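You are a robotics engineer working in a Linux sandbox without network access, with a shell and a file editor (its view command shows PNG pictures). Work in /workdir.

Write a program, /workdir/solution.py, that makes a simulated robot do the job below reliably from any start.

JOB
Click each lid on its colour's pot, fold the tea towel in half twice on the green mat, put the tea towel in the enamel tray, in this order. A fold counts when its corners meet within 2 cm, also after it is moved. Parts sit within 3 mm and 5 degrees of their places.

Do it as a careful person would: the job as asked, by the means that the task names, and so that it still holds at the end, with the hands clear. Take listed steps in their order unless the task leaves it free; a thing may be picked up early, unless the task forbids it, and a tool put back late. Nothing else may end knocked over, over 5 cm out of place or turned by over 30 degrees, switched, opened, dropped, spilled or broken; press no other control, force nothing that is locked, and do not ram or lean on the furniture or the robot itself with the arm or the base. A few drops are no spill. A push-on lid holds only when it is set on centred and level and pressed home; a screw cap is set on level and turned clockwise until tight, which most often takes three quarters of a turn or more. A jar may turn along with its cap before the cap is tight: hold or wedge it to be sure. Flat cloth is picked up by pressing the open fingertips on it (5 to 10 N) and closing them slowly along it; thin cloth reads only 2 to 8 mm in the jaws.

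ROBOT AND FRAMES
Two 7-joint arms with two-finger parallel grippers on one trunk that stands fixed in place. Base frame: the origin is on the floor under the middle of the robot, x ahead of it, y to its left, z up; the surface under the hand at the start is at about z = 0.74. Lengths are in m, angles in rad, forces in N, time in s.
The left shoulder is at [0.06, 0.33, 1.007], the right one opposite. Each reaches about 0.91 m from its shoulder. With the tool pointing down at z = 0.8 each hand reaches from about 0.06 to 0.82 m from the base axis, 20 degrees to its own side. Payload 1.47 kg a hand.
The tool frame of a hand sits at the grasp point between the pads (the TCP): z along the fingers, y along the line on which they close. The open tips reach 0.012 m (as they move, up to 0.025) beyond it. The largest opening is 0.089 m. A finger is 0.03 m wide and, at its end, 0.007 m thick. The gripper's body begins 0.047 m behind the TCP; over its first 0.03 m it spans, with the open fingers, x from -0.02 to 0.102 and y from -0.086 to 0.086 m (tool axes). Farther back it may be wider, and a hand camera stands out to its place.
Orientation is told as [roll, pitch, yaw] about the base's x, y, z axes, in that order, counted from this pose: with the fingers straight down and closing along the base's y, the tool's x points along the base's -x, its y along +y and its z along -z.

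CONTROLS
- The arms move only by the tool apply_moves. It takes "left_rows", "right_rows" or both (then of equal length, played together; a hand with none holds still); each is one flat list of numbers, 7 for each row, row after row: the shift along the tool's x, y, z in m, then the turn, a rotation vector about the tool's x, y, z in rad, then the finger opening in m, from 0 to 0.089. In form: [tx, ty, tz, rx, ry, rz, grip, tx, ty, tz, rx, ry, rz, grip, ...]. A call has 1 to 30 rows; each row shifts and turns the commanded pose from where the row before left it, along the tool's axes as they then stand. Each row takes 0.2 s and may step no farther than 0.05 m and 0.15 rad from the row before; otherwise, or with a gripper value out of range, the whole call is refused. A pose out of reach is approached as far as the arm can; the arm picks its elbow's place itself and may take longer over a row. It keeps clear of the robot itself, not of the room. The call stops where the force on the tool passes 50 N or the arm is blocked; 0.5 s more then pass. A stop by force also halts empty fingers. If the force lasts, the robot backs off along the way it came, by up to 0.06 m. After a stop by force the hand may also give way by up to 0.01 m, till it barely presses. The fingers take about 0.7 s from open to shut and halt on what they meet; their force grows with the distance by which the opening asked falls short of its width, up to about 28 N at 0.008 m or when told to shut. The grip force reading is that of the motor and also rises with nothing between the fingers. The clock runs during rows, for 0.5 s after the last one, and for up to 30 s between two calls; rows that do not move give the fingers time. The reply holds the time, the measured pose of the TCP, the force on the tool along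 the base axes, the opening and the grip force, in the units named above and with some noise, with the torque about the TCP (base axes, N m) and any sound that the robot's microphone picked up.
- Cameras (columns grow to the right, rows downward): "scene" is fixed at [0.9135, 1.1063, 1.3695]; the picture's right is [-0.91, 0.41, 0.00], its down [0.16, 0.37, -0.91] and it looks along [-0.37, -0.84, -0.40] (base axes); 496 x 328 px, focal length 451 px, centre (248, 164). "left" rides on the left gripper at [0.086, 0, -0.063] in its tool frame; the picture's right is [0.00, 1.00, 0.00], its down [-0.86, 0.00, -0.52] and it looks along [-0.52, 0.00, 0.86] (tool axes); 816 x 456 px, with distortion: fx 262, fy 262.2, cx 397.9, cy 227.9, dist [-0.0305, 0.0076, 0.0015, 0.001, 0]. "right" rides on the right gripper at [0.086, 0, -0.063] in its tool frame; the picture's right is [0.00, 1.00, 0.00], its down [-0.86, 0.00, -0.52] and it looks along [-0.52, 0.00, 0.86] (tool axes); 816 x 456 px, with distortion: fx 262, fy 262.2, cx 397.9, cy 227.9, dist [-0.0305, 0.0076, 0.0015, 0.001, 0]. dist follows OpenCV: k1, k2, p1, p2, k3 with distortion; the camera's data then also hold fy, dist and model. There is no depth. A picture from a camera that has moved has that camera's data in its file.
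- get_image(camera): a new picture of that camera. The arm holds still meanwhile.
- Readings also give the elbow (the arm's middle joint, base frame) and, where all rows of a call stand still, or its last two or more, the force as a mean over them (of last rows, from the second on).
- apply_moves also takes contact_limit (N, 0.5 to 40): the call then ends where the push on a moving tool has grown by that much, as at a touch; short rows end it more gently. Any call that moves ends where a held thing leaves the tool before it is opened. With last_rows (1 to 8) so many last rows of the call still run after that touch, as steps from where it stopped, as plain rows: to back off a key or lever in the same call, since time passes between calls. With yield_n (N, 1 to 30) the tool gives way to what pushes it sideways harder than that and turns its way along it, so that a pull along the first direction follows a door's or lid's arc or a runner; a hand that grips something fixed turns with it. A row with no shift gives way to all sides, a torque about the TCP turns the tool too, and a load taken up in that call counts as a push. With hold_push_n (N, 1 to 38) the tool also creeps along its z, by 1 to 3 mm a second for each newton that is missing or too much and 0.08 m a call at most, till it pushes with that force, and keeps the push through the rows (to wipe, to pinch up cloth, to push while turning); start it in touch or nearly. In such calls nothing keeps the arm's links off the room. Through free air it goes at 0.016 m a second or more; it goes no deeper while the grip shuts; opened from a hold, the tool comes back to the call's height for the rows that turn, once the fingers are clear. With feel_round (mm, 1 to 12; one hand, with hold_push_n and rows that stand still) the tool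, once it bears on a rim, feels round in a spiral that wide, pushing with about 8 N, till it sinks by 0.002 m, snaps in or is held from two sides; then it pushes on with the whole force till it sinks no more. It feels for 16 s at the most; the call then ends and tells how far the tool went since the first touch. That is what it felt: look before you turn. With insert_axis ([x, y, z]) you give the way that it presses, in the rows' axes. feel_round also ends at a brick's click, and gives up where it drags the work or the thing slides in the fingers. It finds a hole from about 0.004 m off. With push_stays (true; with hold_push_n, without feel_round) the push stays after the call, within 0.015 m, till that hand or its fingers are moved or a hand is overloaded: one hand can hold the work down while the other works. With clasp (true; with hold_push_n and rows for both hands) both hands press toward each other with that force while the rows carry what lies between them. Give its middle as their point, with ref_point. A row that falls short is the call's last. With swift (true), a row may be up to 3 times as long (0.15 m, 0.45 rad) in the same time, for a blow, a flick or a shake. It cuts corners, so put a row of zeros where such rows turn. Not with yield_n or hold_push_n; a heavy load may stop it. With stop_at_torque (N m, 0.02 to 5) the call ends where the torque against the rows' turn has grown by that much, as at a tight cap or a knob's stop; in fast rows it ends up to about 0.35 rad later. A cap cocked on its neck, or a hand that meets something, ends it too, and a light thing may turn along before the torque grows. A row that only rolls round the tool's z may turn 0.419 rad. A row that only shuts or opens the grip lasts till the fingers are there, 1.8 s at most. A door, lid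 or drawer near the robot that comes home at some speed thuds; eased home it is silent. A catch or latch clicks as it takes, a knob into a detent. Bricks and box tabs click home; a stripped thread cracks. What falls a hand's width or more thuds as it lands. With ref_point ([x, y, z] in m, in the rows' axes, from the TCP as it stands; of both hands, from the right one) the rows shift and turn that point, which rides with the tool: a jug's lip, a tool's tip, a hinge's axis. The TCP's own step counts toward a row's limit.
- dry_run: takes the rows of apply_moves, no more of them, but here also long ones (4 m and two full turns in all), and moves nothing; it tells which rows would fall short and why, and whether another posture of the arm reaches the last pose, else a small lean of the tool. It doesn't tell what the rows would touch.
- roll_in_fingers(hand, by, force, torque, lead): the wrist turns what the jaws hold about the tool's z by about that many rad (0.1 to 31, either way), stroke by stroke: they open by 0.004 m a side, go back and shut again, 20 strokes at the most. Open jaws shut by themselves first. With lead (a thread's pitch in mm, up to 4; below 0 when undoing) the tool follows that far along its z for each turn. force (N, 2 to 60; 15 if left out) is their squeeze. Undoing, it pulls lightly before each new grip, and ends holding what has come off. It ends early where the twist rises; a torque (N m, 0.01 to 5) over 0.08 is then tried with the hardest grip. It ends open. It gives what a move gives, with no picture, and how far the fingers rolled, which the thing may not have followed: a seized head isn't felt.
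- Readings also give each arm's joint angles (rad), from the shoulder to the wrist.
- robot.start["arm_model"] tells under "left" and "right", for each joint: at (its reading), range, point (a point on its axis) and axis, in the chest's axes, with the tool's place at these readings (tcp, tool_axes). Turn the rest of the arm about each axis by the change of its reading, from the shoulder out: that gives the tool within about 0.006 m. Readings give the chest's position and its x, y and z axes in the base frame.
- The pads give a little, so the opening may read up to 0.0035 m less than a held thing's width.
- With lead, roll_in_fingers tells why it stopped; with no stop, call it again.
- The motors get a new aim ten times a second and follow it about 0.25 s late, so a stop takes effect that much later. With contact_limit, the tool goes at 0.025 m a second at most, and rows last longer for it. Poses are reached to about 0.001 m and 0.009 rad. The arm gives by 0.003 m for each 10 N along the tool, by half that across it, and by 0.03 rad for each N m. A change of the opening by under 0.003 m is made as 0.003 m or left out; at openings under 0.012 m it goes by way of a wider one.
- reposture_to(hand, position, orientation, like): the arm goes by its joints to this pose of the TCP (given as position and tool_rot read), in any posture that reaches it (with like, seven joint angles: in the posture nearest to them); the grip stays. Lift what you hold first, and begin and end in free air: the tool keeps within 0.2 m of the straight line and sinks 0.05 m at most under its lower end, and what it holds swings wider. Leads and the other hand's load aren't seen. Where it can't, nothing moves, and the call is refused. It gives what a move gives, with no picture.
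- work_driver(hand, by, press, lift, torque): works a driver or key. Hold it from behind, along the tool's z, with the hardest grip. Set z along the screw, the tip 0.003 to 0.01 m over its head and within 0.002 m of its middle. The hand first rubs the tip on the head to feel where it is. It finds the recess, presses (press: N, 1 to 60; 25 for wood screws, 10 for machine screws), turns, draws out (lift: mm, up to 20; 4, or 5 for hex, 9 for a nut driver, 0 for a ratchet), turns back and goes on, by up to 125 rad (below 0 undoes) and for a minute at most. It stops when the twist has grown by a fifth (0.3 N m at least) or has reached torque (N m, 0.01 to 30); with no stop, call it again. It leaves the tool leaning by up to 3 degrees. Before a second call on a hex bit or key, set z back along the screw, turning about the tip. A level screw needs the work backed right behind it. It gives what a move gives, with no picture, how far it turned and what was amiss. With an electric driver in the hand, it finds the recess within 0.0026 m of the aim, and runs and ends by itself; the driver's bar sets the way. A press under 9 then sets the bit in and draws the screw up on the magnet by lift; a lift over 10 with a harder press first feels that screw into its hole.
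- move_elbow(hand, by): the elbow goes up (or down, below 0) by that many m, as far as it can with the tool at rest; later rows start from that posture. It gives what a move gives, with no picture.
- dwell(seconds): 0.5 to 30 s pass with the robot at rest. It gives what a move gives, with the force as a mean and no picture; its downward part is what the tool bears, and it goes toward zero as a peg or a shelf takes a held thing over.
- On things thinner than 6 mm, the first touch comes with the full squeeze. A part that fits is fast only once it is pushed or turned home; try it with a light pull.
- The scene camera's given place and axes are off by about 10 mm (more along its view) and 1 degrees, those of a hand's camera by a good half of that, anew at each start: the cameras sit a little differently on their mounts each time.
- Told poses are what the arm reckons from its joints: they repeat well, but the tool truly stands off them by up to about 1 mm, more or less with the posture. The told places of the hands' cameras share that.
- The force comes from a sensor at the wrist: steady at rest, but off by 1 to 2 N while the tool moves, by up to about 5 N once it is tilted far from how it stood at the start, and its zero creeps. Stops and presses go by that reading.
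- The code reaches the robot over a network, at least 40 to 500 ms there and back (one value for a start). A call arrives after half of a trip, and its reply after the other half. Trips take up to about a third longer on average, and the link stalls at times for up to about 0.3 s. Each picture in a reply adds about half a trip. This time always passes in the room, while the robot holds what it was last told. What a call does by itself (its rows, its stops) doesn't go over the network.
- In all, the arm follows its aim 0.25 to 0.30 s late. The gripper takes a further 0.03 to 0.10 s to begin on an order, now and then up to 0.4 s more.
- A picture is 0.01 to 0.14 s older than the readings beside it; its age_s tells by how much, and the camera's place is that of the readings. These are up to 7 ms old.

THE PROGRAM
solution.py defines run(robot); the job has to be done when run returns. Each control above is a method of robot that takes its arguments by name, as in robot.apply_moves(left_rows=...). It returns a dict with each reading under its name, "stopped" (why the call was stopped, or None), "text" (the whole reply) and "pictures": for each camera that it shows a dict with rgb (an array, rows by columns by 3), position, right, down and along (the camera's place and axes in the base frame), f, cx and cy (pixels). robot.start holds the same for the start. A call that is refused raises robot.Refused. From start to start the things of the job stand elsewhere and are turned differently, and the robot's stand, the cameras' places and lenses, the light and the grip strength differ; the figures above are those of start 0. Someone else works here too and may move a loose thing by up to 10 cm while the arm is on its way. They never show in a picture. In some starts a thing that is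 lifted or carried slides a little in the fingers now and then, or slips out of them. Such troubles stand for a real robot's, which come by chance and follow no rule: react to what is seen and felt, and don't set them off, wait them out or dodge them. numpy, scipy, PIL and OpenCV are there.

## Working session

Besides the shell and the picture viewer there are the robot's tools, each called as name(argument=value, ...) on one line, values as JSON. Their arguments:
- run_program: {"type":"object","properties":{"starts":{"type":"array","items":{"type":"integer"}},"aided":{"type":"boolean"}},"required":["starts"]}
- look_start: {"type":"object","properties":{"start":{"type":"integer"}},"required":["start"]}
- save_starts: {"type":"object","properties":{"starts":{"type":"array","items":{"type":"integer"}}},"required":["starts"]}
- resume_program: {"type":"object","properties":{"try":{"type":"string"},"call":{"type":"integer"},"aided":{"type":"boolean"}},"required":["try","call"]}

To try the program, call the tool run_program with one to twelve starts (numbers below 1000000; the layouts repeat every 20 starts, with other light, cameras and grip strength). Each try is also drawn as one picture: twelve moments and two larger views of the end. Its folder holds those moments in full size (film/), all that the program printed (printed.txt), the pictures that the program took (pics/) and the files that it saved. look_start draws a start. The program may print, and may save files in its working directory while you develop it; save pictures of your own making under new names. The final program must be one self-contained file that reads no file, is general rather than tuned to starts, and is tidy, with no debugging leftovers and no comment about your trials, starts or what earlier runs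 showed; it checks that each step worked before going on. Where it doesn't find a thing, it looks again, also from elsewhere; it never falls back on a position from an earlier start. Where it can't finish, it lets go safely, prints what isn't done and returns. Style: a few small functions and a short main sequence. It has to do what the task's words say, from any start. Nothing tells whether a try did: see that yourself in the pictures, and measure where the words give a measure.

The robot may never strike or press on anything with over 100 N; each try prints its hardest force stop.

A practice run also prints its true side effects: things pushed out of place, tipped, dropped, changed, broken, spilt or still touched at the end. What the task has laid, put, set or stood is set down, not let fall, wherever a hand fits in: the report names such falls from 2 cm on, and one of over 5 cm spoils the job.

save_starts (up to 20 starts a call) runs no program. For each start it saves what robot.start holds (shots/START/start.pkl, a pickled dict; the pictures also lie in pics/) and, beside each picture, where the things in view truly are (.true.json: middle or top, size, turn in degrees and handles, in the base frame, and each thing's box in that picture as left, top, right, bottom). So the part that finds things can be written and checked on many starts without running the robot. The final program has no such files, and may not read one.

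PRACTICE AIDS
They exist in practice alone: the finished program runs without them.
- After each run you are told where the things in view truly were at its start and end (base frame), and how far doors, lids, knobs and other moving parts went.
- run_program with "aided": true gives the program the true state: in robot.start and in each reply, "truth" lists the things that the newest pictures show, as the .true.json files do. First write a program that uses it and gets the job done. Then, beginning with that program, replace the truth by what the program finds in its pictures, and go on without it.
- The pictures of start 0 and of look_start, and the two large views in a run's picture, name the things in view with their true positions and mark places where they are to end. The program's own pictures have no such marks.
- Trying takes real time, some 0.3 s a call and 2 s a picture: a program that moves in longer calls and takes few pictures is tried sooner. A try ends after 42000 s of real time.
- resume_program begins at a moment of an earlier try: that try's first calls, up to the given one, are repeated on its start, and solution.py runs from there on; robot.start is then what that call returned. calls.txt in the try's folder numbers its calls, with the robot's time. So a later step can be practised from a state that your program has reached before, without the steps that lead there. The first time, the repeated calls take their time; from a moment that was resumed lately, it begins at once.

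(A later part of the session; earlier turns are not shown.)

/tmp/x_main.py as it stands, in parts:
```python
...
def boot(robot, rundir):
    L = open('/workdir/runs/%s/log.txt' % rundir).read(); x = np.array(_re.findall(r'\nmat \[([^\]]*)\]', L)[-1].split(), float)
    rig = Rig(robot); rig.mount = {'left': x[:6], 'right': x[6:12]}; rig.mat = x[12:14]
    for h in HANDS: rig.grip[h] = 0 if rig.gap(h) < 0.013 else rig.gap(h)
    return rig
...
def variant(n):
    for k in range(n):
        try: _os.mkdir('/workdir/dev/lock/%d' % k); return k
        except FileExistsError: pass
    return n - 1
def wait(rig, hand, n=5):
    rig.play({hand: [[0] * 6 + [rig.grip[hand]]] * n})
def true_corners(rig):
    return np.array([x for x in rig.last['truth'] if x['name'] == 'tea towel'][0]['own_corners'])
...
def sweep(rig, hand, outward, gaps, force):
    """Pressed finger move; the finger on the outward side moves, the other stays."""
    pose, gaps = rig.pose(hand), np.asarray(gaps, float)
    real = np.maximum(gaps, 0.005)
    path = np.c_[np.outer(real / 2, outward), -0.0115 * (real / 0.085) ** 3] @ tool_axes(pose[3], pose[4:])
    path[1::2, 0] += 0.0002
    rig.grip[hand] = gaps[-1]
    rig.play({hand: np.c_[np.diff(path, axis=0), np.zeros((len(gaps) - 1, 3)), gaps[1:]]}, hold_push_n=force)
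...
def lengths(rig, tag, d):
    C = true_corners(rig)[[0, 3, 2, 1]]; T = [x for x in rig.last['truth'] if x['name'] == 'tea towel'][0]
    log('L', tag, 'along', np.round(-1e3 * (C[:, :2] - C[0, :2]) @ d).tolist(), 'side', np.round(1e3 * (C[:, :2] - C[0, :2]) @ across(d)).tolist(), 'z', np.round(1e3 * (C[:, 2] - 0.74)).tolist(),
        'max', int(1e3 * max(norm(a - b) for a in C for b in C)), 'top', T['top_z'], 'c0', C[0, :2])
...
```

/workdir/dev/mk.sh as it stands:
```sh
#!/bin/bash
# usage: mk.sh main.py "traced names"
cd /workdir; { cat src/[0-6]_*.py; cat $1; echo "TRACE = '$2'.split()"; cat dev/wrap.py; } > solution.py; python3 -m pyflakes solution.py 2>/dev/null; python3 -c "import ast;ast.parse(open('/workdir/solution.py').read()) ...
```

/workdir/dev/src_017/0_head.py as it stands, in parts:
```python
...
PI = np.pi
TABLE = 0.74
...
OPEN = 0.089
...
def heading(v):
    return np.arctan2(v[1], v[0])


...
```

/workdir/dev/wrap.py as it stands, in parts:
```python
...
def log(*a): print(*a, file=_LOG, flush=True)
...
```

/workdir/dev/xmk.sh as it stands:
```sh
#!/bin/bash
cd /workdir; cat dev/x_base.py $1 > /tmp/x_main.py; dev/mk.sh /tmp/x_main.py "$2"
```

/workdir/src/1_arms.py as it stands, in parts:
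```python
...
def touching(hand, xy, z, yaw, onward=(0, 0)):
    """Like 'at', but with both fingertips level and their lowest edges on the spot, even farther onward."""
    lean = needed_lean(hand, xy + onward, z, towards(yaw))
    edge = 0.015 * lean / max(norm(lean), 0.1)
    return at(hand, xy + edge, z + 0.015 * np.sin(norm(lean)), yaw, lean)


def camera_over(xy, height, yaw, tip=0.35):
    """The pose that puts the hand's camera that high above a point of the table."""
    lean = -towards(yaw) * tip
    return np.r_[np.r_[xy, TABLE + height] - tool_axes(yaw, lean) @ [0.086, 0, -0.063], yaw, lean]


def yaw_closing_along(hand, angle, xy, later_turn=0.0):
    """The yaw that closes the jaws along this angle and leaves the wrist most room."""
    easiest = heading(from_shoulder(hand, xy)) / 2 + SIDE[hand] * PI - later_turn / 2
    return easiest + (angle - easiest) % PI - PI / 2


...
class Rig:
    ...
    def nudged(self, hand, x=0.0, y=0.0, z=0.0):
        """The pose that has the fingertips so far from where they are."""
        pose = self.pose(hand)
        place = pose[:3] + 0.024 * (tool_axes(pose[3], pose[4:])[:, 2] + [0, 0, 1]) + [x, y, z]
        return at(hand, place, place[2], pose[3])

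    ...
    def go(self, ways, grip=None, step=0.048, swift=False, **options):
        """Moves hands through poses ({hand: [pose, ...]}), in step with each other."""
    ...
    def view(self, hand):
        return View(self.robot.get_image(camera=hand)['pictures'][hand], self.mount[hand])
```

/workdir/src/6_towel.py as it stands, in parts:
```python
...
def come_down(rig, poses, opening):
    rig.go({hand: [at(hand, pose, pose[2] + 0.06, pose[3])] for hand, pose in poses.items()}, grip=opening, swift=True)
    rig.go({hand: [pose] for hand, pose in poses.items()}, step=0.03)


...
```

```bash
cd /workdir; rm -rf dev/lock/*; cat > dev/x1.py <<'EOF'
def tuck(rig, hand, edge, d, travel, floor, tilt=0.06, force=5, opening=0.08):
    """edge: a point on the protruding end; d points inward."""
    pose = touching(hand, edge + d * (opening / 2 - 0.006), floor + 0.028, yaw_closing_along(hand, heading(d), edge))
    pose[4:] += tilt * d; pose[:2] -= 0.024 * tilt * d
    come_down(rig, {hand: pose}, opening)
    half = opening - 0.006 - travel / 2; end = opening - 0.006 - travel
    sweep(rig, hand, -d, [opening] * 5 + list(np.linspace(opening, half, 6)[1:]), force); lengths(rig, 'half', d); log(rig.last[hand + '_ft_torque']); rig.view(hand)
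    sweep(rig, hand, -d, list(np.linspace(half, end, 5)) + [end] * 2, force); lengths(rig, 'tucked', d); log(rig.last[hand + '_ft_torque']); rig.view(hand)
    rig.go({hand: [rig.pose(hand) + [0, 0, 0.05, 0, 0, 0]]}); lengths(rig, 'lifted', d)
    wait(rig, hand, 8); lengths(rig, 'later', d)
def run(robot):
    rig = boot(robot, '017_start17'); v = variant(3); d = np.array([0, 1.0]); T = TABLE + 0.013
    C = true_corners(rig); s = C[:, :2] @ d; log(v, 'ends', s)
    tuck(rig, 'left', np.array([C[:, 0].mean() + (0.022, 0.05, 0.022)[v], s.min()]), d, 0.034, T, tilt=(0.06, 0.06, 0.04)[v])
    rig.go({'left': [rig.nudged('left', z=0.05), camera_over((0.47, 0.27), 0.27, PI)]}, grip=OPEN, swift=True); rig.view('left')
EOF
dev/xmk.sh dev/x1.py ""
```

```text
(no output)
```

resume_program(try="047_start17", call=111, aided=true)

```text
start 17: the program ran to its end; ended at 280 s after 10 calls; force stops 0; side effects: none; picture: runs/052_start17/film.png
truly, at the start (base frame, m): pot lid middle [0.257, 0.208, 0.757], turned -90.0 degrees; pot lid middle [0.261, 0.44, 0.754], turned -105.0 degrees; pot lid middle [0.247, 0.117, 0.757], turned 129.0 degrees; pot lid middle [0.257, 0.27, 0.757], turned -90.0 degrees; pot lid middle [0.257, 0.332, 0.757], turned -90.0 degrees; tea towel middle [0.331, -0.399, 0.759], its own corners [[0.323, -0.362, 0.741], [0.451, -0.472, 0.743], [0.372, -0.424, 0.793], [0.21, -0.346, 0.741]], 25% lying open; green mat top [0.45, -0.22, 0.74], turned 90.0 degrees; enamel tray top [0.5, 0.27, 0.753], turned -90.0 degrees; drying rack middle [0.53, 0.615, 0.754], turned -90.0 degrees; enamel tray middle [0.5, 0.27, 0.761], turned -90.0 degrees
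truly, at the end (base frame, m): pot lid middle [0.257, 0.209, 0.757], turned -90.0 degrees; pot lid middle [0.261, 0.44, 0.754], turned -105.0 degrees; pot lid middle [0.247, 0.117, 0.757], turned 129.0 degrees; pot lid middle [0.257, 0.27, 0.757], turned -90.0 degrees; pot lid middle [0.257, 0.332, 0.757], turned -90.0 degrees; tea towel middle [0.495, 0.272, 0.761], its own corners [[0.418, 0.204, 0.754], [0.429, 0.179, 0.766], [0.432, 0.175, 0.754], [0.415, 0.198, 0.755]], 24% lying open; green mat top [0.45, -0.22, 0.74], turned 90.0 degrees; enamel tray top [0.5, 0.27, 0.753], turned -90.0 degrees; finger paint set middle [0.335, 0.27, 0.769], turned -90.0 degrees; finger paint board middle [0.425, 0.27, 0.744], turned -90.0 degrees; enamel tray middle [0.5, 0.27, 0.761], turned -90.0 degrees; drying rack middle [0.53, 0.615, 0.754], turned -90.0 degrees
```

```bash
cd /workdir; cat runs/052_start17/log.txt | cut -c1-240
```

```text
0 ends [0.199 0.188 0.171 0.198]
  #1 t=263.5 real 3 l [0.447, 0.2032, 0.8408] [-0.0, -0.0, 3.14] F[-0.1, -0.3, 0.3] gap 0.0800 0.0   D[5, 17, 11, 29, 28, 13] Z[14, 16, 14, 16]
  #2 t=265.0 real 7 l [0.4475, 0.2034, 0.7804] [-0.06, -0.0, -3.14] F[0.0, -0.5, 0.5] gap 0.0800 0.0   D[5, 16, 15, 31, 32, 15] Z[14, 16, 14, 16]
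  #3 t=267.9 real 40 l [0.449, 0.2154, 0.7772] [-0.07, 0.0, -3.14] F[-0.8, -0.7, 4.3] gap 0.0559 1.5 {'hold_push_n': 5}  D[10, 22, 22, 16, 10, 14] Z[15, 36, 14, 25]
L half along [0.0, 0.0, 9.0, 9.0] side [0.0, 3.0, -5.0, -1.0] z [15.0, 25.0, 14.0, 36.0] max 22 top 0.786 c0 [0.427 0.2  ]
[0.17, -0.03, 0.02]
  #4 shot001_left [[0.426, 0.2, 0.755], [0.428, 0.191, 0.776], [0.431, 0.19, 0.754], [0.424, 0.2, 0.765]] open 0.23 d [10, 22, 22, 16, 11, 14]
  #5 t=270.8 real 43 l [0.4494, 0.2237, 0.7799] [-0.06, 0.0, -3.14] F[-0.3, -1.1, 4.7] gap 0.0389 1.3 {'hold_push_n': 5}  D[9, 22, 15, 17, 9, 11] Z[23, 37, 15, 31]
L tucked along [0.0, -4.0, 1.0, 3.0] side [0.0, 1.0, -4.0, -5.0] z [23.0, 31.0, 15.0, 37.0] max 22 top 0.795 c0 [0.428 0.209]
[0.14, -0.07, 0.0]
  #6 shot002_left [[0.428, 0.209, 0.763], [0.433, 0.206, 0.777], [0.432, 0.208, 0.755], [0.427, 0.213, 0.771]] open 0.22 d [9, 22, 15, 17, 9, 11]
  #7 t=274.3 real 40 l [0.4484, 0.2251, 0.8291] [-0.06, 0.0, -3.14] F[-0.3, -0.4, 0.2] gap 0.0413 0.1   D[5, 36, 75, 42, 41, 77] Z[14, 84, 54, 14]
L lifted along [0.0, 5.0, 3.0, -10.0] side [0.0, 3.0, -10.0, -27.0] z [14.0, 14.0, 54.0, 84.0] max 77 top 0.824 c0 [0.418 0.204]
  #8 t=276.8 real 31 l [0.4483, 0.2252, 0.8291] [-0.06, 0.0, -3.14] F[-0.2, -0.4, 0.3] gap 0.0413 0.0   D[5, 36, 75, 42, 41, 77] Z[14, 84, 54, 14]
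L later along [0.0, 5.0, 2.0, -10.0] side [0.0, 3.0, -10.0, -27.0] z [14.0, 14.0, 54.0, 84.0] max 77 top 0.824 c0 [0.418 0.204]
  #9 t=279.0 real 18 l [0.4119, 0.2686, 0.9212] [0.0, 0.35, -3.14] F[0.0, -0.4, 0.2] gap 0.0888 0.0   D[6, 13, 29, 28, 32, 26] Z[14, 26, 14, 15]
  #10 shot003_left [[0.418, 0.204, 0.754], [0.429, 0.179, 0.766], [0.432, 0.175, 0.754], [0.415, 0.198, 0.755]] open 0.24 d [6, 13, 29, 28, 32, 26]
```

```bash
cd /workdir; python3 dev/t_pack.py 2 047_start17:8 052_start17:3; cp dev/v.png dev/v1.png; python3 dev/v.py 2 1 runs/052_start17/shot001_left.pkl runs/052_start17/shot002_left.pkl 2>&1 | tail -3; cat dev/v.py
```

```text
import sys, pickle, cv2, numpy as np
def load(f):
    if f.endswith('.pkl'):
        r=pickle.load(open(f,'rb')); return np.ascontiguousarray(list(r['pictures'].values())[0]['rgb'][:,:,::-1])
    return cv2.imread(f)
def sheet(ims,cols=2,sc=1.0,labels=None,out='/workdir/dev/v.png'):
    h=max(i.shape[0] for i in ims); w=max(i.shape[1] for i in ims); o=[]
    for k,i in enumerate(ims):
        c=np.zeros((h,w,3),np.uint8); c[:i.shape[0],:i.shape[1]]=i
        c=cv2.resize(c,None,fx=sc,fy=sc,interpolation=cv2.INTER_AREA if sc<1 else cv2.INTER_CUBIC)
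        if labels: cv2.putText(c,labels[k],(4,14),0,0.45,(0,0,255),1,cv2.LINE_AA)
        o.append(c)
    while len(o)%cols: o.append(np.zeros_like(o[0]))
    cv2.imwrite(out,np.vstack([np.hstack(o[i:i+cols]) for i in range(0,len(o),cols)]))
if __name__=='__main__':
    fs=sys.argv[3:]
    sheet([load(f) for f in fs],int(sys.argv[1]),float(sys.argv[2]),[f.replace('runs/','').replace('.pkl','').replace('.png','') for f in fs])
```

View /workdir/dev/v1.png

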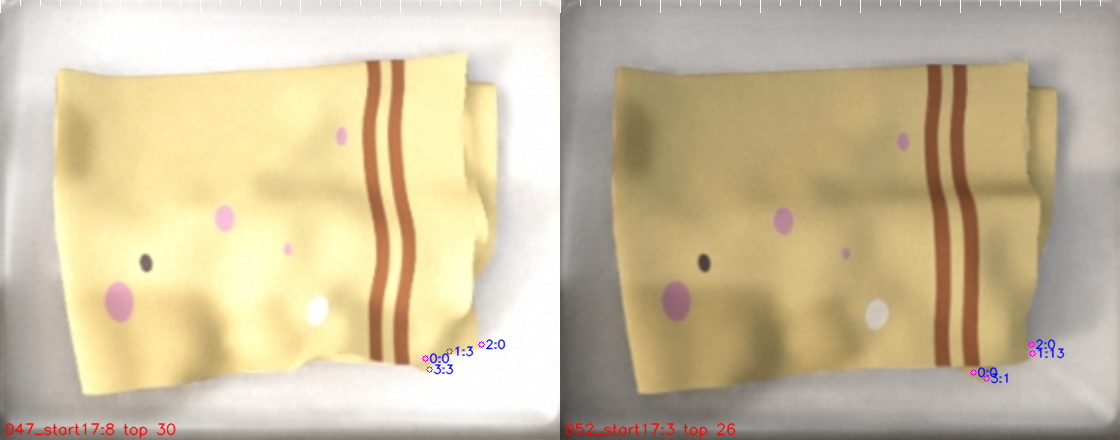

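```bash
cd /workdir; for d in runs/01[7-9]_* runs/02*_* runs/03*_* runs/04[0-6]_*; do echo "== $d $(grep -c '^  #' $d/log.txt)"; grep -E 'pinch_middle|hold_push_n.: 10' $d/log.txt | cut -c1-200 | head -4; done 2>/dev/null | head -120; sed -n '/^def run/,/^TRACE/p' runs/046_start17/solution.py; cut -c1-230 runs/046_start17/log.txt | head -50
```

```text
== runs/017_start0 101
  #84 t=199.2 real 53 r [0.4569, -0.1979, 0.7669] [-0.0, 0.01, 3.13] F[-0.5, -0.6, 9.6] gap 0.0036 28.3 {'hold_push_n': 10} 
  #94 t=220.8 real 74 l [0.4489, -0.0311, 0.7675] [0.01, 0.0, -2.91] F[0.6, 1.5, 9.7] gap 0.0032 27.3 {'hold_push_n': 10} 
== runs/017_start1 90
  #76 t=176.8 real 151 r [0.4565, -0.1951, 0.7673] [-0.0, 0.01, 3.14] F[1.1, 1.5, 9.3] gap 0.0084 9.0 {'hold_push_n': 10} 
  #79 t=186.2 real 98 r [0.4567, -0.1965, 0.7669] [-0.0, -0.0, 3.14] F[0.0, -0.9, 10.4] gap 0.0072 7.0 {'hold_push_n': 10} 
  #82 t=195.4 real 128 r [0.4567, -0.1957, 0.7667] [0.0, 0.0, 3.14] F[-1.6, 0.1, 12.3] gap 0.0065 8.1 {'hold_push_n': 10} 
  #85 t=205.2 real 73 r [0.4566, -0.1962, 0.7668] [-0.0, 0.0, -3.14] F[-0.4, 0.2, 10.2] gap 0.0065 5.9 {'hold_push_n': 10} 
== runs/017_start14 135
  #118 t=324.0 real 189 r [0.607, -0.1505, 0.767] [-0.01, 0.01, 3.13] F[0.0, -0.2, 10.9] gap 0.0080 6.1 {'hold_push_n': 10} 
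  #128 t=347.0 real 58 l [0.6011, 0.0128, 0.7681] [0.01, 0.01, -3.12] F[-0.1, 2.1, 10.3] gap 0.0035 27.1 {'hold_push_n': 10} 
== runs/017_start17 76
  #56 t=137.4 real 83 r [0.4539, -0.1932, 0.7668] [-0.0, 0.01, -3.14] F[0.4, 2.4, 9.5] gap 0.0112 28.2 {'hold_push_n': 10} 
  #59 t=148.1 real 158 r [0.4539, -0.1931, 0.7666] [0.01, 0.0, 3.13] F[-1.1, 0.1, 10.2] gap 0.0048 5.7 {'hold_push_n': 10} 
  #69 t=169.3 real 40 l [0.444, -0.0309, 0.7687] [0.01, 0.0, -3.03] F[0.0, -1.7, 9.2] gap 0.0084 22.0 {'hold_push_n': 10} 
== runs/017_start7 108
== runs/017_start9 143
  #123 t=307.8 real 38 r [0.4528, -0.2981, 0.7666] [-0.0, 0.01, -3.14] F[0.1, -1.0, 9.8] gap 0.0040 28.1 {'hold_push_n': 10} 
  #133 t=328.1 real 163 l [0.4497, -0.1306, 0.7681] [0.02, 0.01, -3.09] F[0.4, -1.7, 8.8] gap 0.0115 27.3 {'hold_push_n': 10} 
  #136 t=332.8 real 72 l [0.4493, -0.1314, 0.7685] [0.0, 0.0, -3.1] F[-1.2, -0.8, 10.0] gap 0.0091 28.5 {'hold_push_n': 10} 
== runs/018_start17 16
== runs/019_start17 22
== runs/020_start17 25
== runs/021_start17 37
  #33 t=186.3 real 111 r [0.4532, -0.1943, 0.7669] [-0.01, 0.0, -3.13] F[-0.1, 1.7, 9.0] gap 0.0112 27.9 {'hold_push_n': 10}  D[6, 10, 390, 395, 399, 386] Z[3, 2, 1, 1]
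== runs/022_start17 8
  #3 t=182.5 real 38 r [0.4542, -0.1951, 0.7664] [0.0, 0.0, 3.14] F[0.4, -0.2, 11.2] gap 0.0312 2.2 {'hold_push_n': 10}  D[6, 8, 406, 408, 412, 402] Z[3, 1, 1, 1]
  #5 t=186.8 real 71 r [0.4533, -0.1942, 0.7668] [0.0, 0.01, -3.14] F[-1.3, 1.4, 11.5] gap 0.0112 28.3 {'hold_push_n': 10}  D[5, 10, 389, 394, 397, 386] Z[3, 2, 1, 1]
== runs/023_start17 6
  #3 t=184.1 real 55 r [0.4524, -0.1965, 0.7668] [-0.01, 0.01, -3.14] F[-0.3, 1.6, 9.3] gap 0.0112 28.1 {'hold_push_n': 10}  D[6, 10, 389, 394, 398, 385] Z[3, 2, 1, 1]
== runs/024_start17 6
  #3 t=188.1 real 141 r [0.4536, -0.1952, 0.7666] [0.01, 0.0, -3.14] F[0.3, -1.6, 8.9] gap 0.0060 5.6 {'hold_push_n': 10}  D[5, 10, 400, 410, 409, 401] Z[3, 2, 1, 2]
== runs/025_start17 6
  #3 t=184.9 real 89 r [0.4534, -0.1929, 0.7669] [0.0, 0.01, 3.14] F[-0.2, -1.5, 11.5] gap 0.0089 24.8 {'hold_push_n': 10}  D[6, 9, 367, 370, 374, 363] Z[3, 1, 1, 1]
== runs/026_start17 22
  #4 t=191.5 real 204 r [0.4523, -0.1956, 0.7668] [0.0, 0.0, -3.14] F[-0.8, -1.0, 9.5] gap 0.0065 5.1 {'hold_push_n': 10}  D[5, 10, 366, 373, 375, 364] Z[3, 2, 1, 1]
  #17 t=224.7 real 84 l [0.4904, 0.036, 0.7681] [0.0, 0.01, -3.14] F[0.4, 0.2, 9.5] gap 0.0115 28.0 {'hold_push_n': 10}  D[13, 21, 15, 22, 17, 28] Z[1, 2, 1, 2]
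== runs/027_start17 38
  #4 t=188.8 real 151 r [0.4537, -0.1941, 0.7669] [0.0, 0.01, -3.14] F[-1.5, 1.2, 11.2] gap 0.0089 28.2 {'hold_push_n': 10}  D[9, 20, 366, 388, 384, 370] Z[3, 1, 1, 2]
  #30 t=244.3 real 122 l [0.4511, 0.0812, 0.7671] [-0.01, 0.0, 1.52] F[-0.3, 0.1, 10.9] gap 0.0043 27.9 {'hold_push_n': 10}  D[35, 35, 17, 9, 44, 25] Z[1, 1, 1, 1]
== runs/028_start17 18
== runs/029_start17 32
  #4 t=188.4 real 135 r [0.4532, -0.2115, 0.7666] [-0.01, 0.0, -3.14] F[-0.5, 1.5, 9.8] gap 0.0032 28.2 {'hold_push_n': 10}  D[5, 26, 370, 392, 394, 368] Z[3, 1, 1, 1]
  #25 t=235.4 real 223 l [0.4525, -0.0278, 0.7676] [0.01, 0.01, 3.12] F[1.7, -0.3, 9.3] gap 0.0076 6.3 {'hold_push_n': 10}  D[4, 51, 42, 9, 13, 44] Z[1, 6, 3, 2]
== runs/030_start17 31
  #4 t=192.7 real 177 r [0.4276, -0.1829, 0.7668] [0.0, 0.01, -3.14] F[0.3, -0.1, 9.8] gap 0.0067 6.1 {'hold_push_n': 10}  D[22, 15, 357, 384, 370, 371] Z[1, 2, 1, 2]
== runs/031_start17 20
== runs/032_start17 11
== runs/033_start17 13
== runs/034_start17 3
== runs/035_start17 14
  #4 t=194.4 real 273 l [0.3999, -0.1995, 0.7696] [-0.01, -0.25, 0.01] F[0.5, 0.9, 10.2] gap 0.0067 5.3 r [0.506, -0.1953, 0.7691] [-0.0, -0.24, -3.13] F[-0.8, 0.1, 10.5] gap 0.0067 24.2 {'hold_push_n
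== runs/036_start17 11
== runs/037_start17 9
== runs/038_start17 23
== runs/039_start17 10
== runs/040_start17 19
== runs/041_start17 7
== runs/042_start17 17
== runs/043_start17 12
== runs/044_start17 22
== runs/045_start17 16
== runs/046_start17 34
def run(robot):
    rig = boot(robot, '017_start17')
    W, way = np.array([0.4508, -0.2125]), 1.5747
    L, S, O = (0.25, 0.25), 0.128, 0.076
    both(rig, pair(W, way - 0.4, 0.3, 0.92, L), pair(W, way, S, 0.82, L), swift=True, grip=O)
    both(rig, pair(W, way, S, 0.767, L), step=0.03)
    close_pressed(rig, HANDS, O, 0.02, 8)
    rig.go({h: [rig.pose(h) + [0, 0, 0.004, 0, 0, 0]] for h in HANDS})
    rig.fingers(HANDS, [0.014, 0.006])
    lay = way - 0.45; d = towards(lay); E = np.array([0.5, rig.mat[1] + 0.17]); M = (0.35, 0.35)
    both(rig, pair(W, way, S, 0.83, L), pair(W, way - 0.15, S, 0.9, M), pair(W, lay, S, 1.0, M), pair(E - 0.23 * d, lay, S, 1.0, M)); wait(rig, 'left', 3); lengths(rig, 'hang', d)
    both(rig, *[pair(E - b * d, lay, S, TABLE + h, l) for b, h, l in ((0.22, 0.232, M), (0.19, 0.222, M), (0.172, 0.195, M))], step=0.012); lengths(rig, 'touch', d)
    both(rig, *[pair(E - b * d, lay, S, TABLE + h, l) for b, h, l in ((0.049, 0.06, L), (0.028, 0.042, L))], step=0.025); lengths(rig, 'land', d)
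    both(rig, pair(E - 0.02 * d, lay, S, TABLE + 0.038, L), step=0.01); lengths(rig, 'land2', d)
    rig.fingers(HANDS, [0.028]); lengths(rig, 'opened', d)
    both(rig, pair(E - 0.015 * d, lay, S, 0.8, L), step=0.015); lengths(rig, 'released', d); rig.view('left')
    both(rig, pair(E, lay, 0.35, 0.92, L), swift=True)
    rig.go({'left': [at('left', (0.4, 0.3), 1.0, PI)], 'right': [camera_over(E - 0.1 * d, 0.3, -PI)]}, swift=True, grip=OPEN); rig.view('right')
    park(rig, 'right')
    crest = E - 0.02 * d; yaw = lay + PI / 2; Z = np.zeros(2); Y = np.array([0, 1.0])
    come_down(rig, {'left': at('left', crest, TABLE + 0.037, yaw, Z)}, 0.04); lengths(rig, 'down', d); rig.view('left')
    rig.fingers(['left'], [0.03, 0.02, 0.014, 0.006]); lengths(rig, 'shut', d); rig.view('left')
    F = np.array([0.5, 0.27 + 0.11])
    rig.go({'left': [at('left', crest - b * d, TABLE + h, yaw, Z) for b, h in ((0.02, 0.07), (0.14, 0.2), (0.17, 0.28))]}, step=0.03); lengths(rig, 'hang', d)
    rig.go({'left': [at('left', F - 0.23 * Y, TABLE + 0.3, PI, Z), at('left', F - 0.23 * Y, TABLE + 0.273, PI, Z)]}, step=0.03); wait(rig, 'left', 3); lengths(rig, 'hang', Y); rig.view('left')
    T = TABLE + 0.013
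    rig.go({'left': [at('left', F - b * Y, T + h, PI, Z) for b, h in ((0.22, 0.232), (0.19, 0.222), (0.172, 0.195))]}, step=0.012); lengths(rig, 'touch', Y); rig.view('left')
    rig.go({'left': [at('left', F - b * Y, T + h, PI, Z) for b, h in ((0.049, 0.06), (0.028, 0.042), (0.02, 0.038))]}, step=0.025); lengths(rig, 'land', Y); rig.view('left')
    rig.fingers(['left'], [0.028]); lengths(rig, 'opened', Y)
    rig.go({'left': [rig.nudged('left', y=0.005, z=0.03)]}, step=0.015); lengths(rig, 'released', Y)
    rig.go({'left': [rig.nudged('left', z=0.05), camera_over((0.47, 0.27), 0.27, PI)]}, grip=OPEN, swift=True); rig.view('left')
TRACE = ''.split()
def run(robot):
    try: _run(_Proxy(robot))
    except Unfinished as e: log('UNFINISHED', e)
    except Exception:
        import traceback; log(traceback.format_exc()); raise
  #1 t=179.6 real 8 l [0.3936, -0.2131, 0.8234] [0.0, -0.25, 0.0] F[0.3, -0.2, 0.1] gap 0.0760 0.0 r [0.5056, -0.2121, 0.8244] [0.0, -0.25, -3.14] F[0.3, -0.1, 0.4] gap 0.0760 0.0   D[6, 8, 436, 438, 442, 432] Z[3, 1, 1, 1]
  #2 t=181.2 real 4 l [0.3962, -0.2125, 0.7697] [0.0, -0.25, 0.0] F[0.4, 0.0, 0.1] gap 0.0760 0.1 r [0.5056, -0.2117, 0.7699] [0.0, -0.25, -3.13] F[0.3, -0.3, 0.1] gap 0.0760 0.1   D[6, 8, 436, 438, 442, 432] Z[3, 1, 1, 1]
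  #3 t=187.3 real 74 l [0.399, -0.2149, 0.7699] [-0.0, -0.25, 0.01] F[1.3, -0.3, 7.5] gap 0.0184 1.3 r [0.5064, -0.2109, 0.7696] [0.0, -0.24, -3.13] F[0.9, 0.6, 7.9] gap 0.0184 1.1 {'hold_push_n': 8}  D[5, 10, 376, 382, 385, 373] 
  #4 t=188.5 real 15 l [0.3986, -0.2141, 0.7704] [-0.0, -0.25, 0.01] F[1.0, -0.8, 2.8] gap 0.0180 0.6 r [0.5048, -0.2124, 0.7701] [0.0, -0.25, -3.13] F[0.6, 0.2, 1.3] gap 0.0184 0.0   D[6, 11, 375, 382, 385, 372] Z[3, 2, 1, 1]
  #5 t=194.9 real 78 l [0.3979, -0.2135, 0.77] [-0.0, -0.25, 0.01] F[0.7, -0.3, 3.0] gap 0.0053 6.6 r [0.5054, -0.2122, 0.7695] [0.0, -0.25, -3.13] F[0.2, -0.7, 1.9] gap 0.0048 8.3   D[9, 15, 363, 377, 376, 364] Z[2, 2, 1, 2]
  #6 t=198.4 real 59 l [0.3486, -0.2285, 1.0012] [0.0, -0.35, -0.45] F[0.5, -0.1, 0.0] gap 0.0053 7.0 r [0.4522, -0.2778, 1.0033] [-0.0, -0.36, 2.69] F[-0.2, 0.0, 0.5] gap 0.0048 7.8   D[7, 14, 40, 22, 28, 34] Z[37, 66, 53, 41]
  #7 t=200.8 real 37 l [0.348, -0.2293, 1.0012] [0.0, -0.35, -0.45] F[0.8, -0.2, 0.1] gap 0.0053 6.7   D[7, 17, 40, 18, 24, 35] Z[37, 66, 54, 42]
L hang along [0.0, 2.0, 16.0, 28.0] side [0.0, -5.0, -9.0, -4.0] z [37.0, 42.0, 54.0, 66.0] max 40 top 1.007 c0 [ 0.342 -0.201]
  #8 t=204.3 real 62 l [0.3736, -0.1767, 0.9389] [0.0, -0.35, -0.45] F[0.9, -0.2, 0.0] gap 0.0053 7.2 r [0.4773, -0.2278, 0.9391] [0.0, -0.35, 2.7] F[-0.5, 0.0, 0.5] gap 0.0048 8.1   D[17, 2, 33, 15, 32, 16] Z[1, 3, 1, 1]
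L touch along [0.0, 16.0, 31.0, 32.0] side [0.0, -6.0, -8.0, -9.0] z [1.0, 1.0, 1.0, 3.0] max 33 top 0.944 c0 [ 0.359 -0.151]
  #9 t=207.3 real 57 l [0.4376, -0.0492, 0.7847] [-0.0, -0.25, -0.45] F[0.4, -0.4, 0.6] gap 0.0053 6.5 r [0.5377, -0.0962, 0.7854] [0.0, -0.25, 2.7] F[-0.3, 0.1, 0.8] gap 0.0048 7.8   D[13, 3, 37, 25, 38, 25] Z[2, 3, 1, 1]
L land along [0.0, 12.0, 33.0, 31.0] side [0.0, -5.0, -20.0, -21.0] z [2.0, 1.0, 1.0, 3.0] max 38 top 0.789 c0 [ 0.343 -0.155]
  #10 t=209.3 real 32 l [0.4416, -0.0406, 0.7805] [-0.0, -0.25, -0.45] F[0.3, -0.4, 0.9] gap 0.0053 6.9 r [0.5403, -0.0891, 0.7812] [0.0, -0.25, 2.7] F[-0.3, 0.1, 1.0] gap 0.0048 7.6   D[13, 8, 30, 24, 36, 19] Z[1, 4, 1, 1]
L land2 along [0.0, 12.0, 29.0, 22.0] side [0.0, -5.0, -22.0, -22.0] z [1.0, 1.0, 1.0, 4.0] max 36 top 0.785 c0 [ 0.342 -0.154]
  #11 t=211.7 real 32 l [0.4419, -0.041, 0.7812] [-0.0, -0.25, -0.45] F[0.1, 0.0, 0.0] gap 0.0281 0.2 r [0.5408, -0.0884, 0.7803] [0.0, -0.25, 2.7] F[0.2, -0.2, 0.6] gap 0.0281 0.0   D[13, 7, 30, 24, 36, 19] Z[1, 4, 1, 1]
L opened along [0.0, 12.0, 29.0, 22.0] side [0.0, -5.0, -22.0, -21.0] z [1.0, 1.0, 1.0, 4.0] max 36 top 0.783 c0 [ 0.342 -0.154]
  #12 t=213.0 real 23 l [0.4431, -0.0358, 0.8021] [0.0, -0.25, -0.44] F[0.3, 0.1, -0.1] gap 0.0281 0.1 r [0.5434, -0.084, 0.8036] [0.0, -0.25, 2.7] F[0.1, -0.1, 0.1] gap 0.0281 0.0   D[13, 7, 30, 24, 36, 19] Z[1, 4, 1, 1]
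L released along [0.0, 12.0, 29.0, 22.0] side [0.0, -5.0, -22.0, -21.0] z [1.0, 1.0, 1.0, 4.0] max 36 top 0.781 c0 [ 0.342 -0.154]
  #13 shot001_left [[0.342, -0.154, 0.741], [0.351, -0.183, 0.744], [0.349, -0.19, 0.741], [0.341, -0.167, 0.741]] open 0.25 d [13, 7, 30, 24, 36, 19]
  #14 t=216.0 real 24 l [0.35, 0.0253, 0.9231] [-0.0, -0.26, -0.44] F[0.1, 0.1, -0.1] gap 0.0281 0.0 r [0.6485, -0.1188, 0.9213] [-0.0, -0.25, 2.7] F[0.3, -0.2, 0.1] gap 0.0281 0.0   D[13, 7, 30, 24, 36, 19] Z[1, 4, 1, 1]
  #15 t=219.8 real 11 l [0.4012, 0.3001, 0.9997] [0.0, -0.0, -3.14] F[-0.1, -0.1, 0.0] gap 0.0888 0.0 r [0.398, -0.1368, 0.9515] [-0.01, 0.35, 3.14] F[-0.2, -0.2, -0.7] gap 0.0888 0.0   D[13, 7, 30, 24, 36, 19] Z[1, 4, 1, 1]
  #16 shot002_right [[0.342, -0.154, 0.741], [0.351, -0.183, 0.744], [0.349, -0.19, 0.741], [0.341, -0.167, 0.741]] open 0.25 d [13, 7, 30, 24, 36, 19]
  #17 t=222.0 real 6 r [0.3507, -0.4683, 1.0521] [-0.0, 0.0, -3.14] F[0.1, 0.2, 0.0] gap 0.0888 0.1   D[13, 7, 30, 24, 36, 19] Z[1, 4, 1, 1]
  #18 t=225.1 real 12 l [0.4926, -0.063, 0.8378] [0.0, -0.0, 2.7] F[-0.2, -0.2, 0.1] gap 0.0391 0.1   D[13, 7, 30, 24, 36, 19] Z[1, 4, 1, 1]
  #19 t=227.5 real 18 l [0.4902, -0.0666, 0.7764] [0.0, 0.0, 2.69] F[0.7, -0.7, 1.3] gap 0.0396 0.2   D[13, 7, 30, 24, 36, 19] Z[1, 4, 1, 1]
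L down along [0.0, 12.0, 29.0, 22.0] side [0.0, -5.0, -22.0, -21.0] z [1.0, 1.0, 1.0, 4.0] max 36 top 0.771 c0 [ 0.342 -0.154]
  #20 shot003_left [[0.342, -0.154, 0.741], [0.351, -0.183, 0.744], [0.349, -0.19, 0.741], [0.341, -0.167, 0.741]] open 0.26 d [13, 7, 30, 24, 36, 19]
  #21 t=231.2 real 47 l [0.4897, -0.0668, 0.7759] [-0.0, 0.0, 2.7] F[0.1, -0.1, 0.8] gap 0.0048 1.4   D[12, 11, 23, 20, 29, 19] Z[2, 6, 2, 1]
L shut along [0.0, 11.0, 17.0, 7.0] side [0.0, -4.0, -24.0, -22.0] z [2.0, 1.0, 2.0, 6.0] max 29 top 0.779 c0 [ 0.342 -0.154]
  #22 shot004_left [[0.342, -0.154, 0.742], [0.359, -0.17, 0.746], [0.356, -0.18, 0.742], [0.341, -0.166, 0.741]] open 0.24 d [12, 11, 23, 20, 29, 19]
  #23 t=235.0 real 48 l [0.4186, -0.2169, 1.0198] [0.0, 0.0, 2.7] F[0.5, 0.2, -0.5] gap 0.0048 0.6   D[20, 21, 92, 77, 75, 94] Z[3, 95, 77, 1]
L hang along [0.0, 21.0, 10.0, 12.0] side [0.0, -3.0, -14.0, -2.0] z [3.0, 1.0, 77.0, 95.0] max 94 top 1.009 c0 [ 0.376 -0.172]
  #24 t=238.8 real 55 l [0.4994, 0.1496, 1.0137] [-0.0, -0.0, 3.14] F[-0.2, -0.6, -0.4] gap 0.0048 1.2   D[23, 16, 88, 83, 74, 97] Z[4, 85, 70, 1]
  #25 t=240.4 real 27 l [0.4995, 0.1496, 1.0138] [-0.0, 0.0, 3.14] F[-0.1, -0.3, -0.4] gap 0.0048 0.9   D[22, 17, 88, 83, 74, 99] Z[6, 85, 69, 1]
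L hang along [0.0, 17.0, -31.0, -36.0] side [0.0, -14.0, -24.0, -19.0] z [6.0, 1.0, 69.0, 85.0] max 99 top 1.003 c0 [0.437 0.105]
  #26 shot005_left [[0.437, 0.105, 0.746], [0.456, 0.141, 0.825], [0.461, 0.136, 0.809], [0.451, 0.088, 0.741]] open 0.09 d [22, 17, 88, 83, 74, 99]
  #27 t=243.9 real 53 l [0.4999, 0.2081, 0.947] [0.0, 0.0, -3.14] F[0.1, -0.2, -0.2] gap 0.0048 0.7   D[25, 13, 71, 75, 61, 86] Z[1, 34, 33, 1]
L touch along [0.0, 18.0, -50.0, -62.0] side [0.0, -18.0, -17.0, -11.0] z [1.0, 1.0, 33.0, 34.0] max 86 top 0.937 c0 [0.438 0.09 ]
  #28 shot006_left [[0.438, 0.09, 0.741], [0.449, 0.152, 0.775], [0.455, 0.14, 0.773], [0.456, 0.072, 0.741]] open 0.16 d [25, 13, 71, 75, 61, 87]
  #29 t=247.8 real 60 l [0.5001, 0.3603, 0.7921] [0.0, -0.0, -3.14] F[0.0, -0.4, 0.9] gap 0.0048 1.8   D[20, 13, 78, 75, 68, 86] Z[26, 19, 17, 42]
L land along [0.0, 5.0, -66.0, -78.0] side [0.0, -12.0, -14.0, -8.0] z [26.0, 42.0, 17.0, 19.0] max 86 top 0.786 c0 [0.439 0.124]
  #30 shot007_left [[0.439, 0.124, 0.766], [0.447, 0.202, 0.759], [0.453, 0.19, 0.757], [0.451, 0.119, 0.782]] open 0.30 d [20, 13, 78, 75, 68, 86]
  #31 t=249.9 real 34 l [0.5, 0.3599, 0.7922] [-0.0, -0.0, -3.14] F[-0.1, -0.2, 0.2] gap 0.0281 0.1   D[20, 13, 77, 73, 67, 84] Z[26, 19, 17, 42]
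L opened along [0.0, 4.0, -65.0, -77.0] side [0.0, -12.0, -14.0, -8.0] z [26.0, 42.0, 17.0, 19.0] max 84 top 0.784 c0 [0.439 0.124]
  #32 t=251.5 real 25 l [0.4993, 0.3648, 0.8219] [0.0, 0.0, 3.14] F[-0.2, -0.5, 0.2] gap 0.0281 0.1   D[20, 12, 77, 74, 68, 84] Z[26, 19, 17, 42]
L released along [0.0, 4.0, -66.0, -77.0] side [0.0, -12.0, -14.0, -8.0] z [26.0, 42.0, 17.0, 19.0] max 84 top 0.782 c0 [0.439 0.124]
  #33 t=253.8 real 8 l [0.412, 0.2694, 0.921] [-0.0, 0.35, 3.14] F[0.1, -0.4, 0.3] gap 0.0888 0.1   D[20, 12, 77, 74, 68, 84] Z[26, 19, 17, 42]
  #34 shot008_left [[0.439, 0.124, 0.766], [0.447, 0.201, 0.759], [0.453, 0.19, 0.757], [0.451, 0.12, 0.782]] open 0.31 d [20, 12, 77, 74, 68, 84]
```

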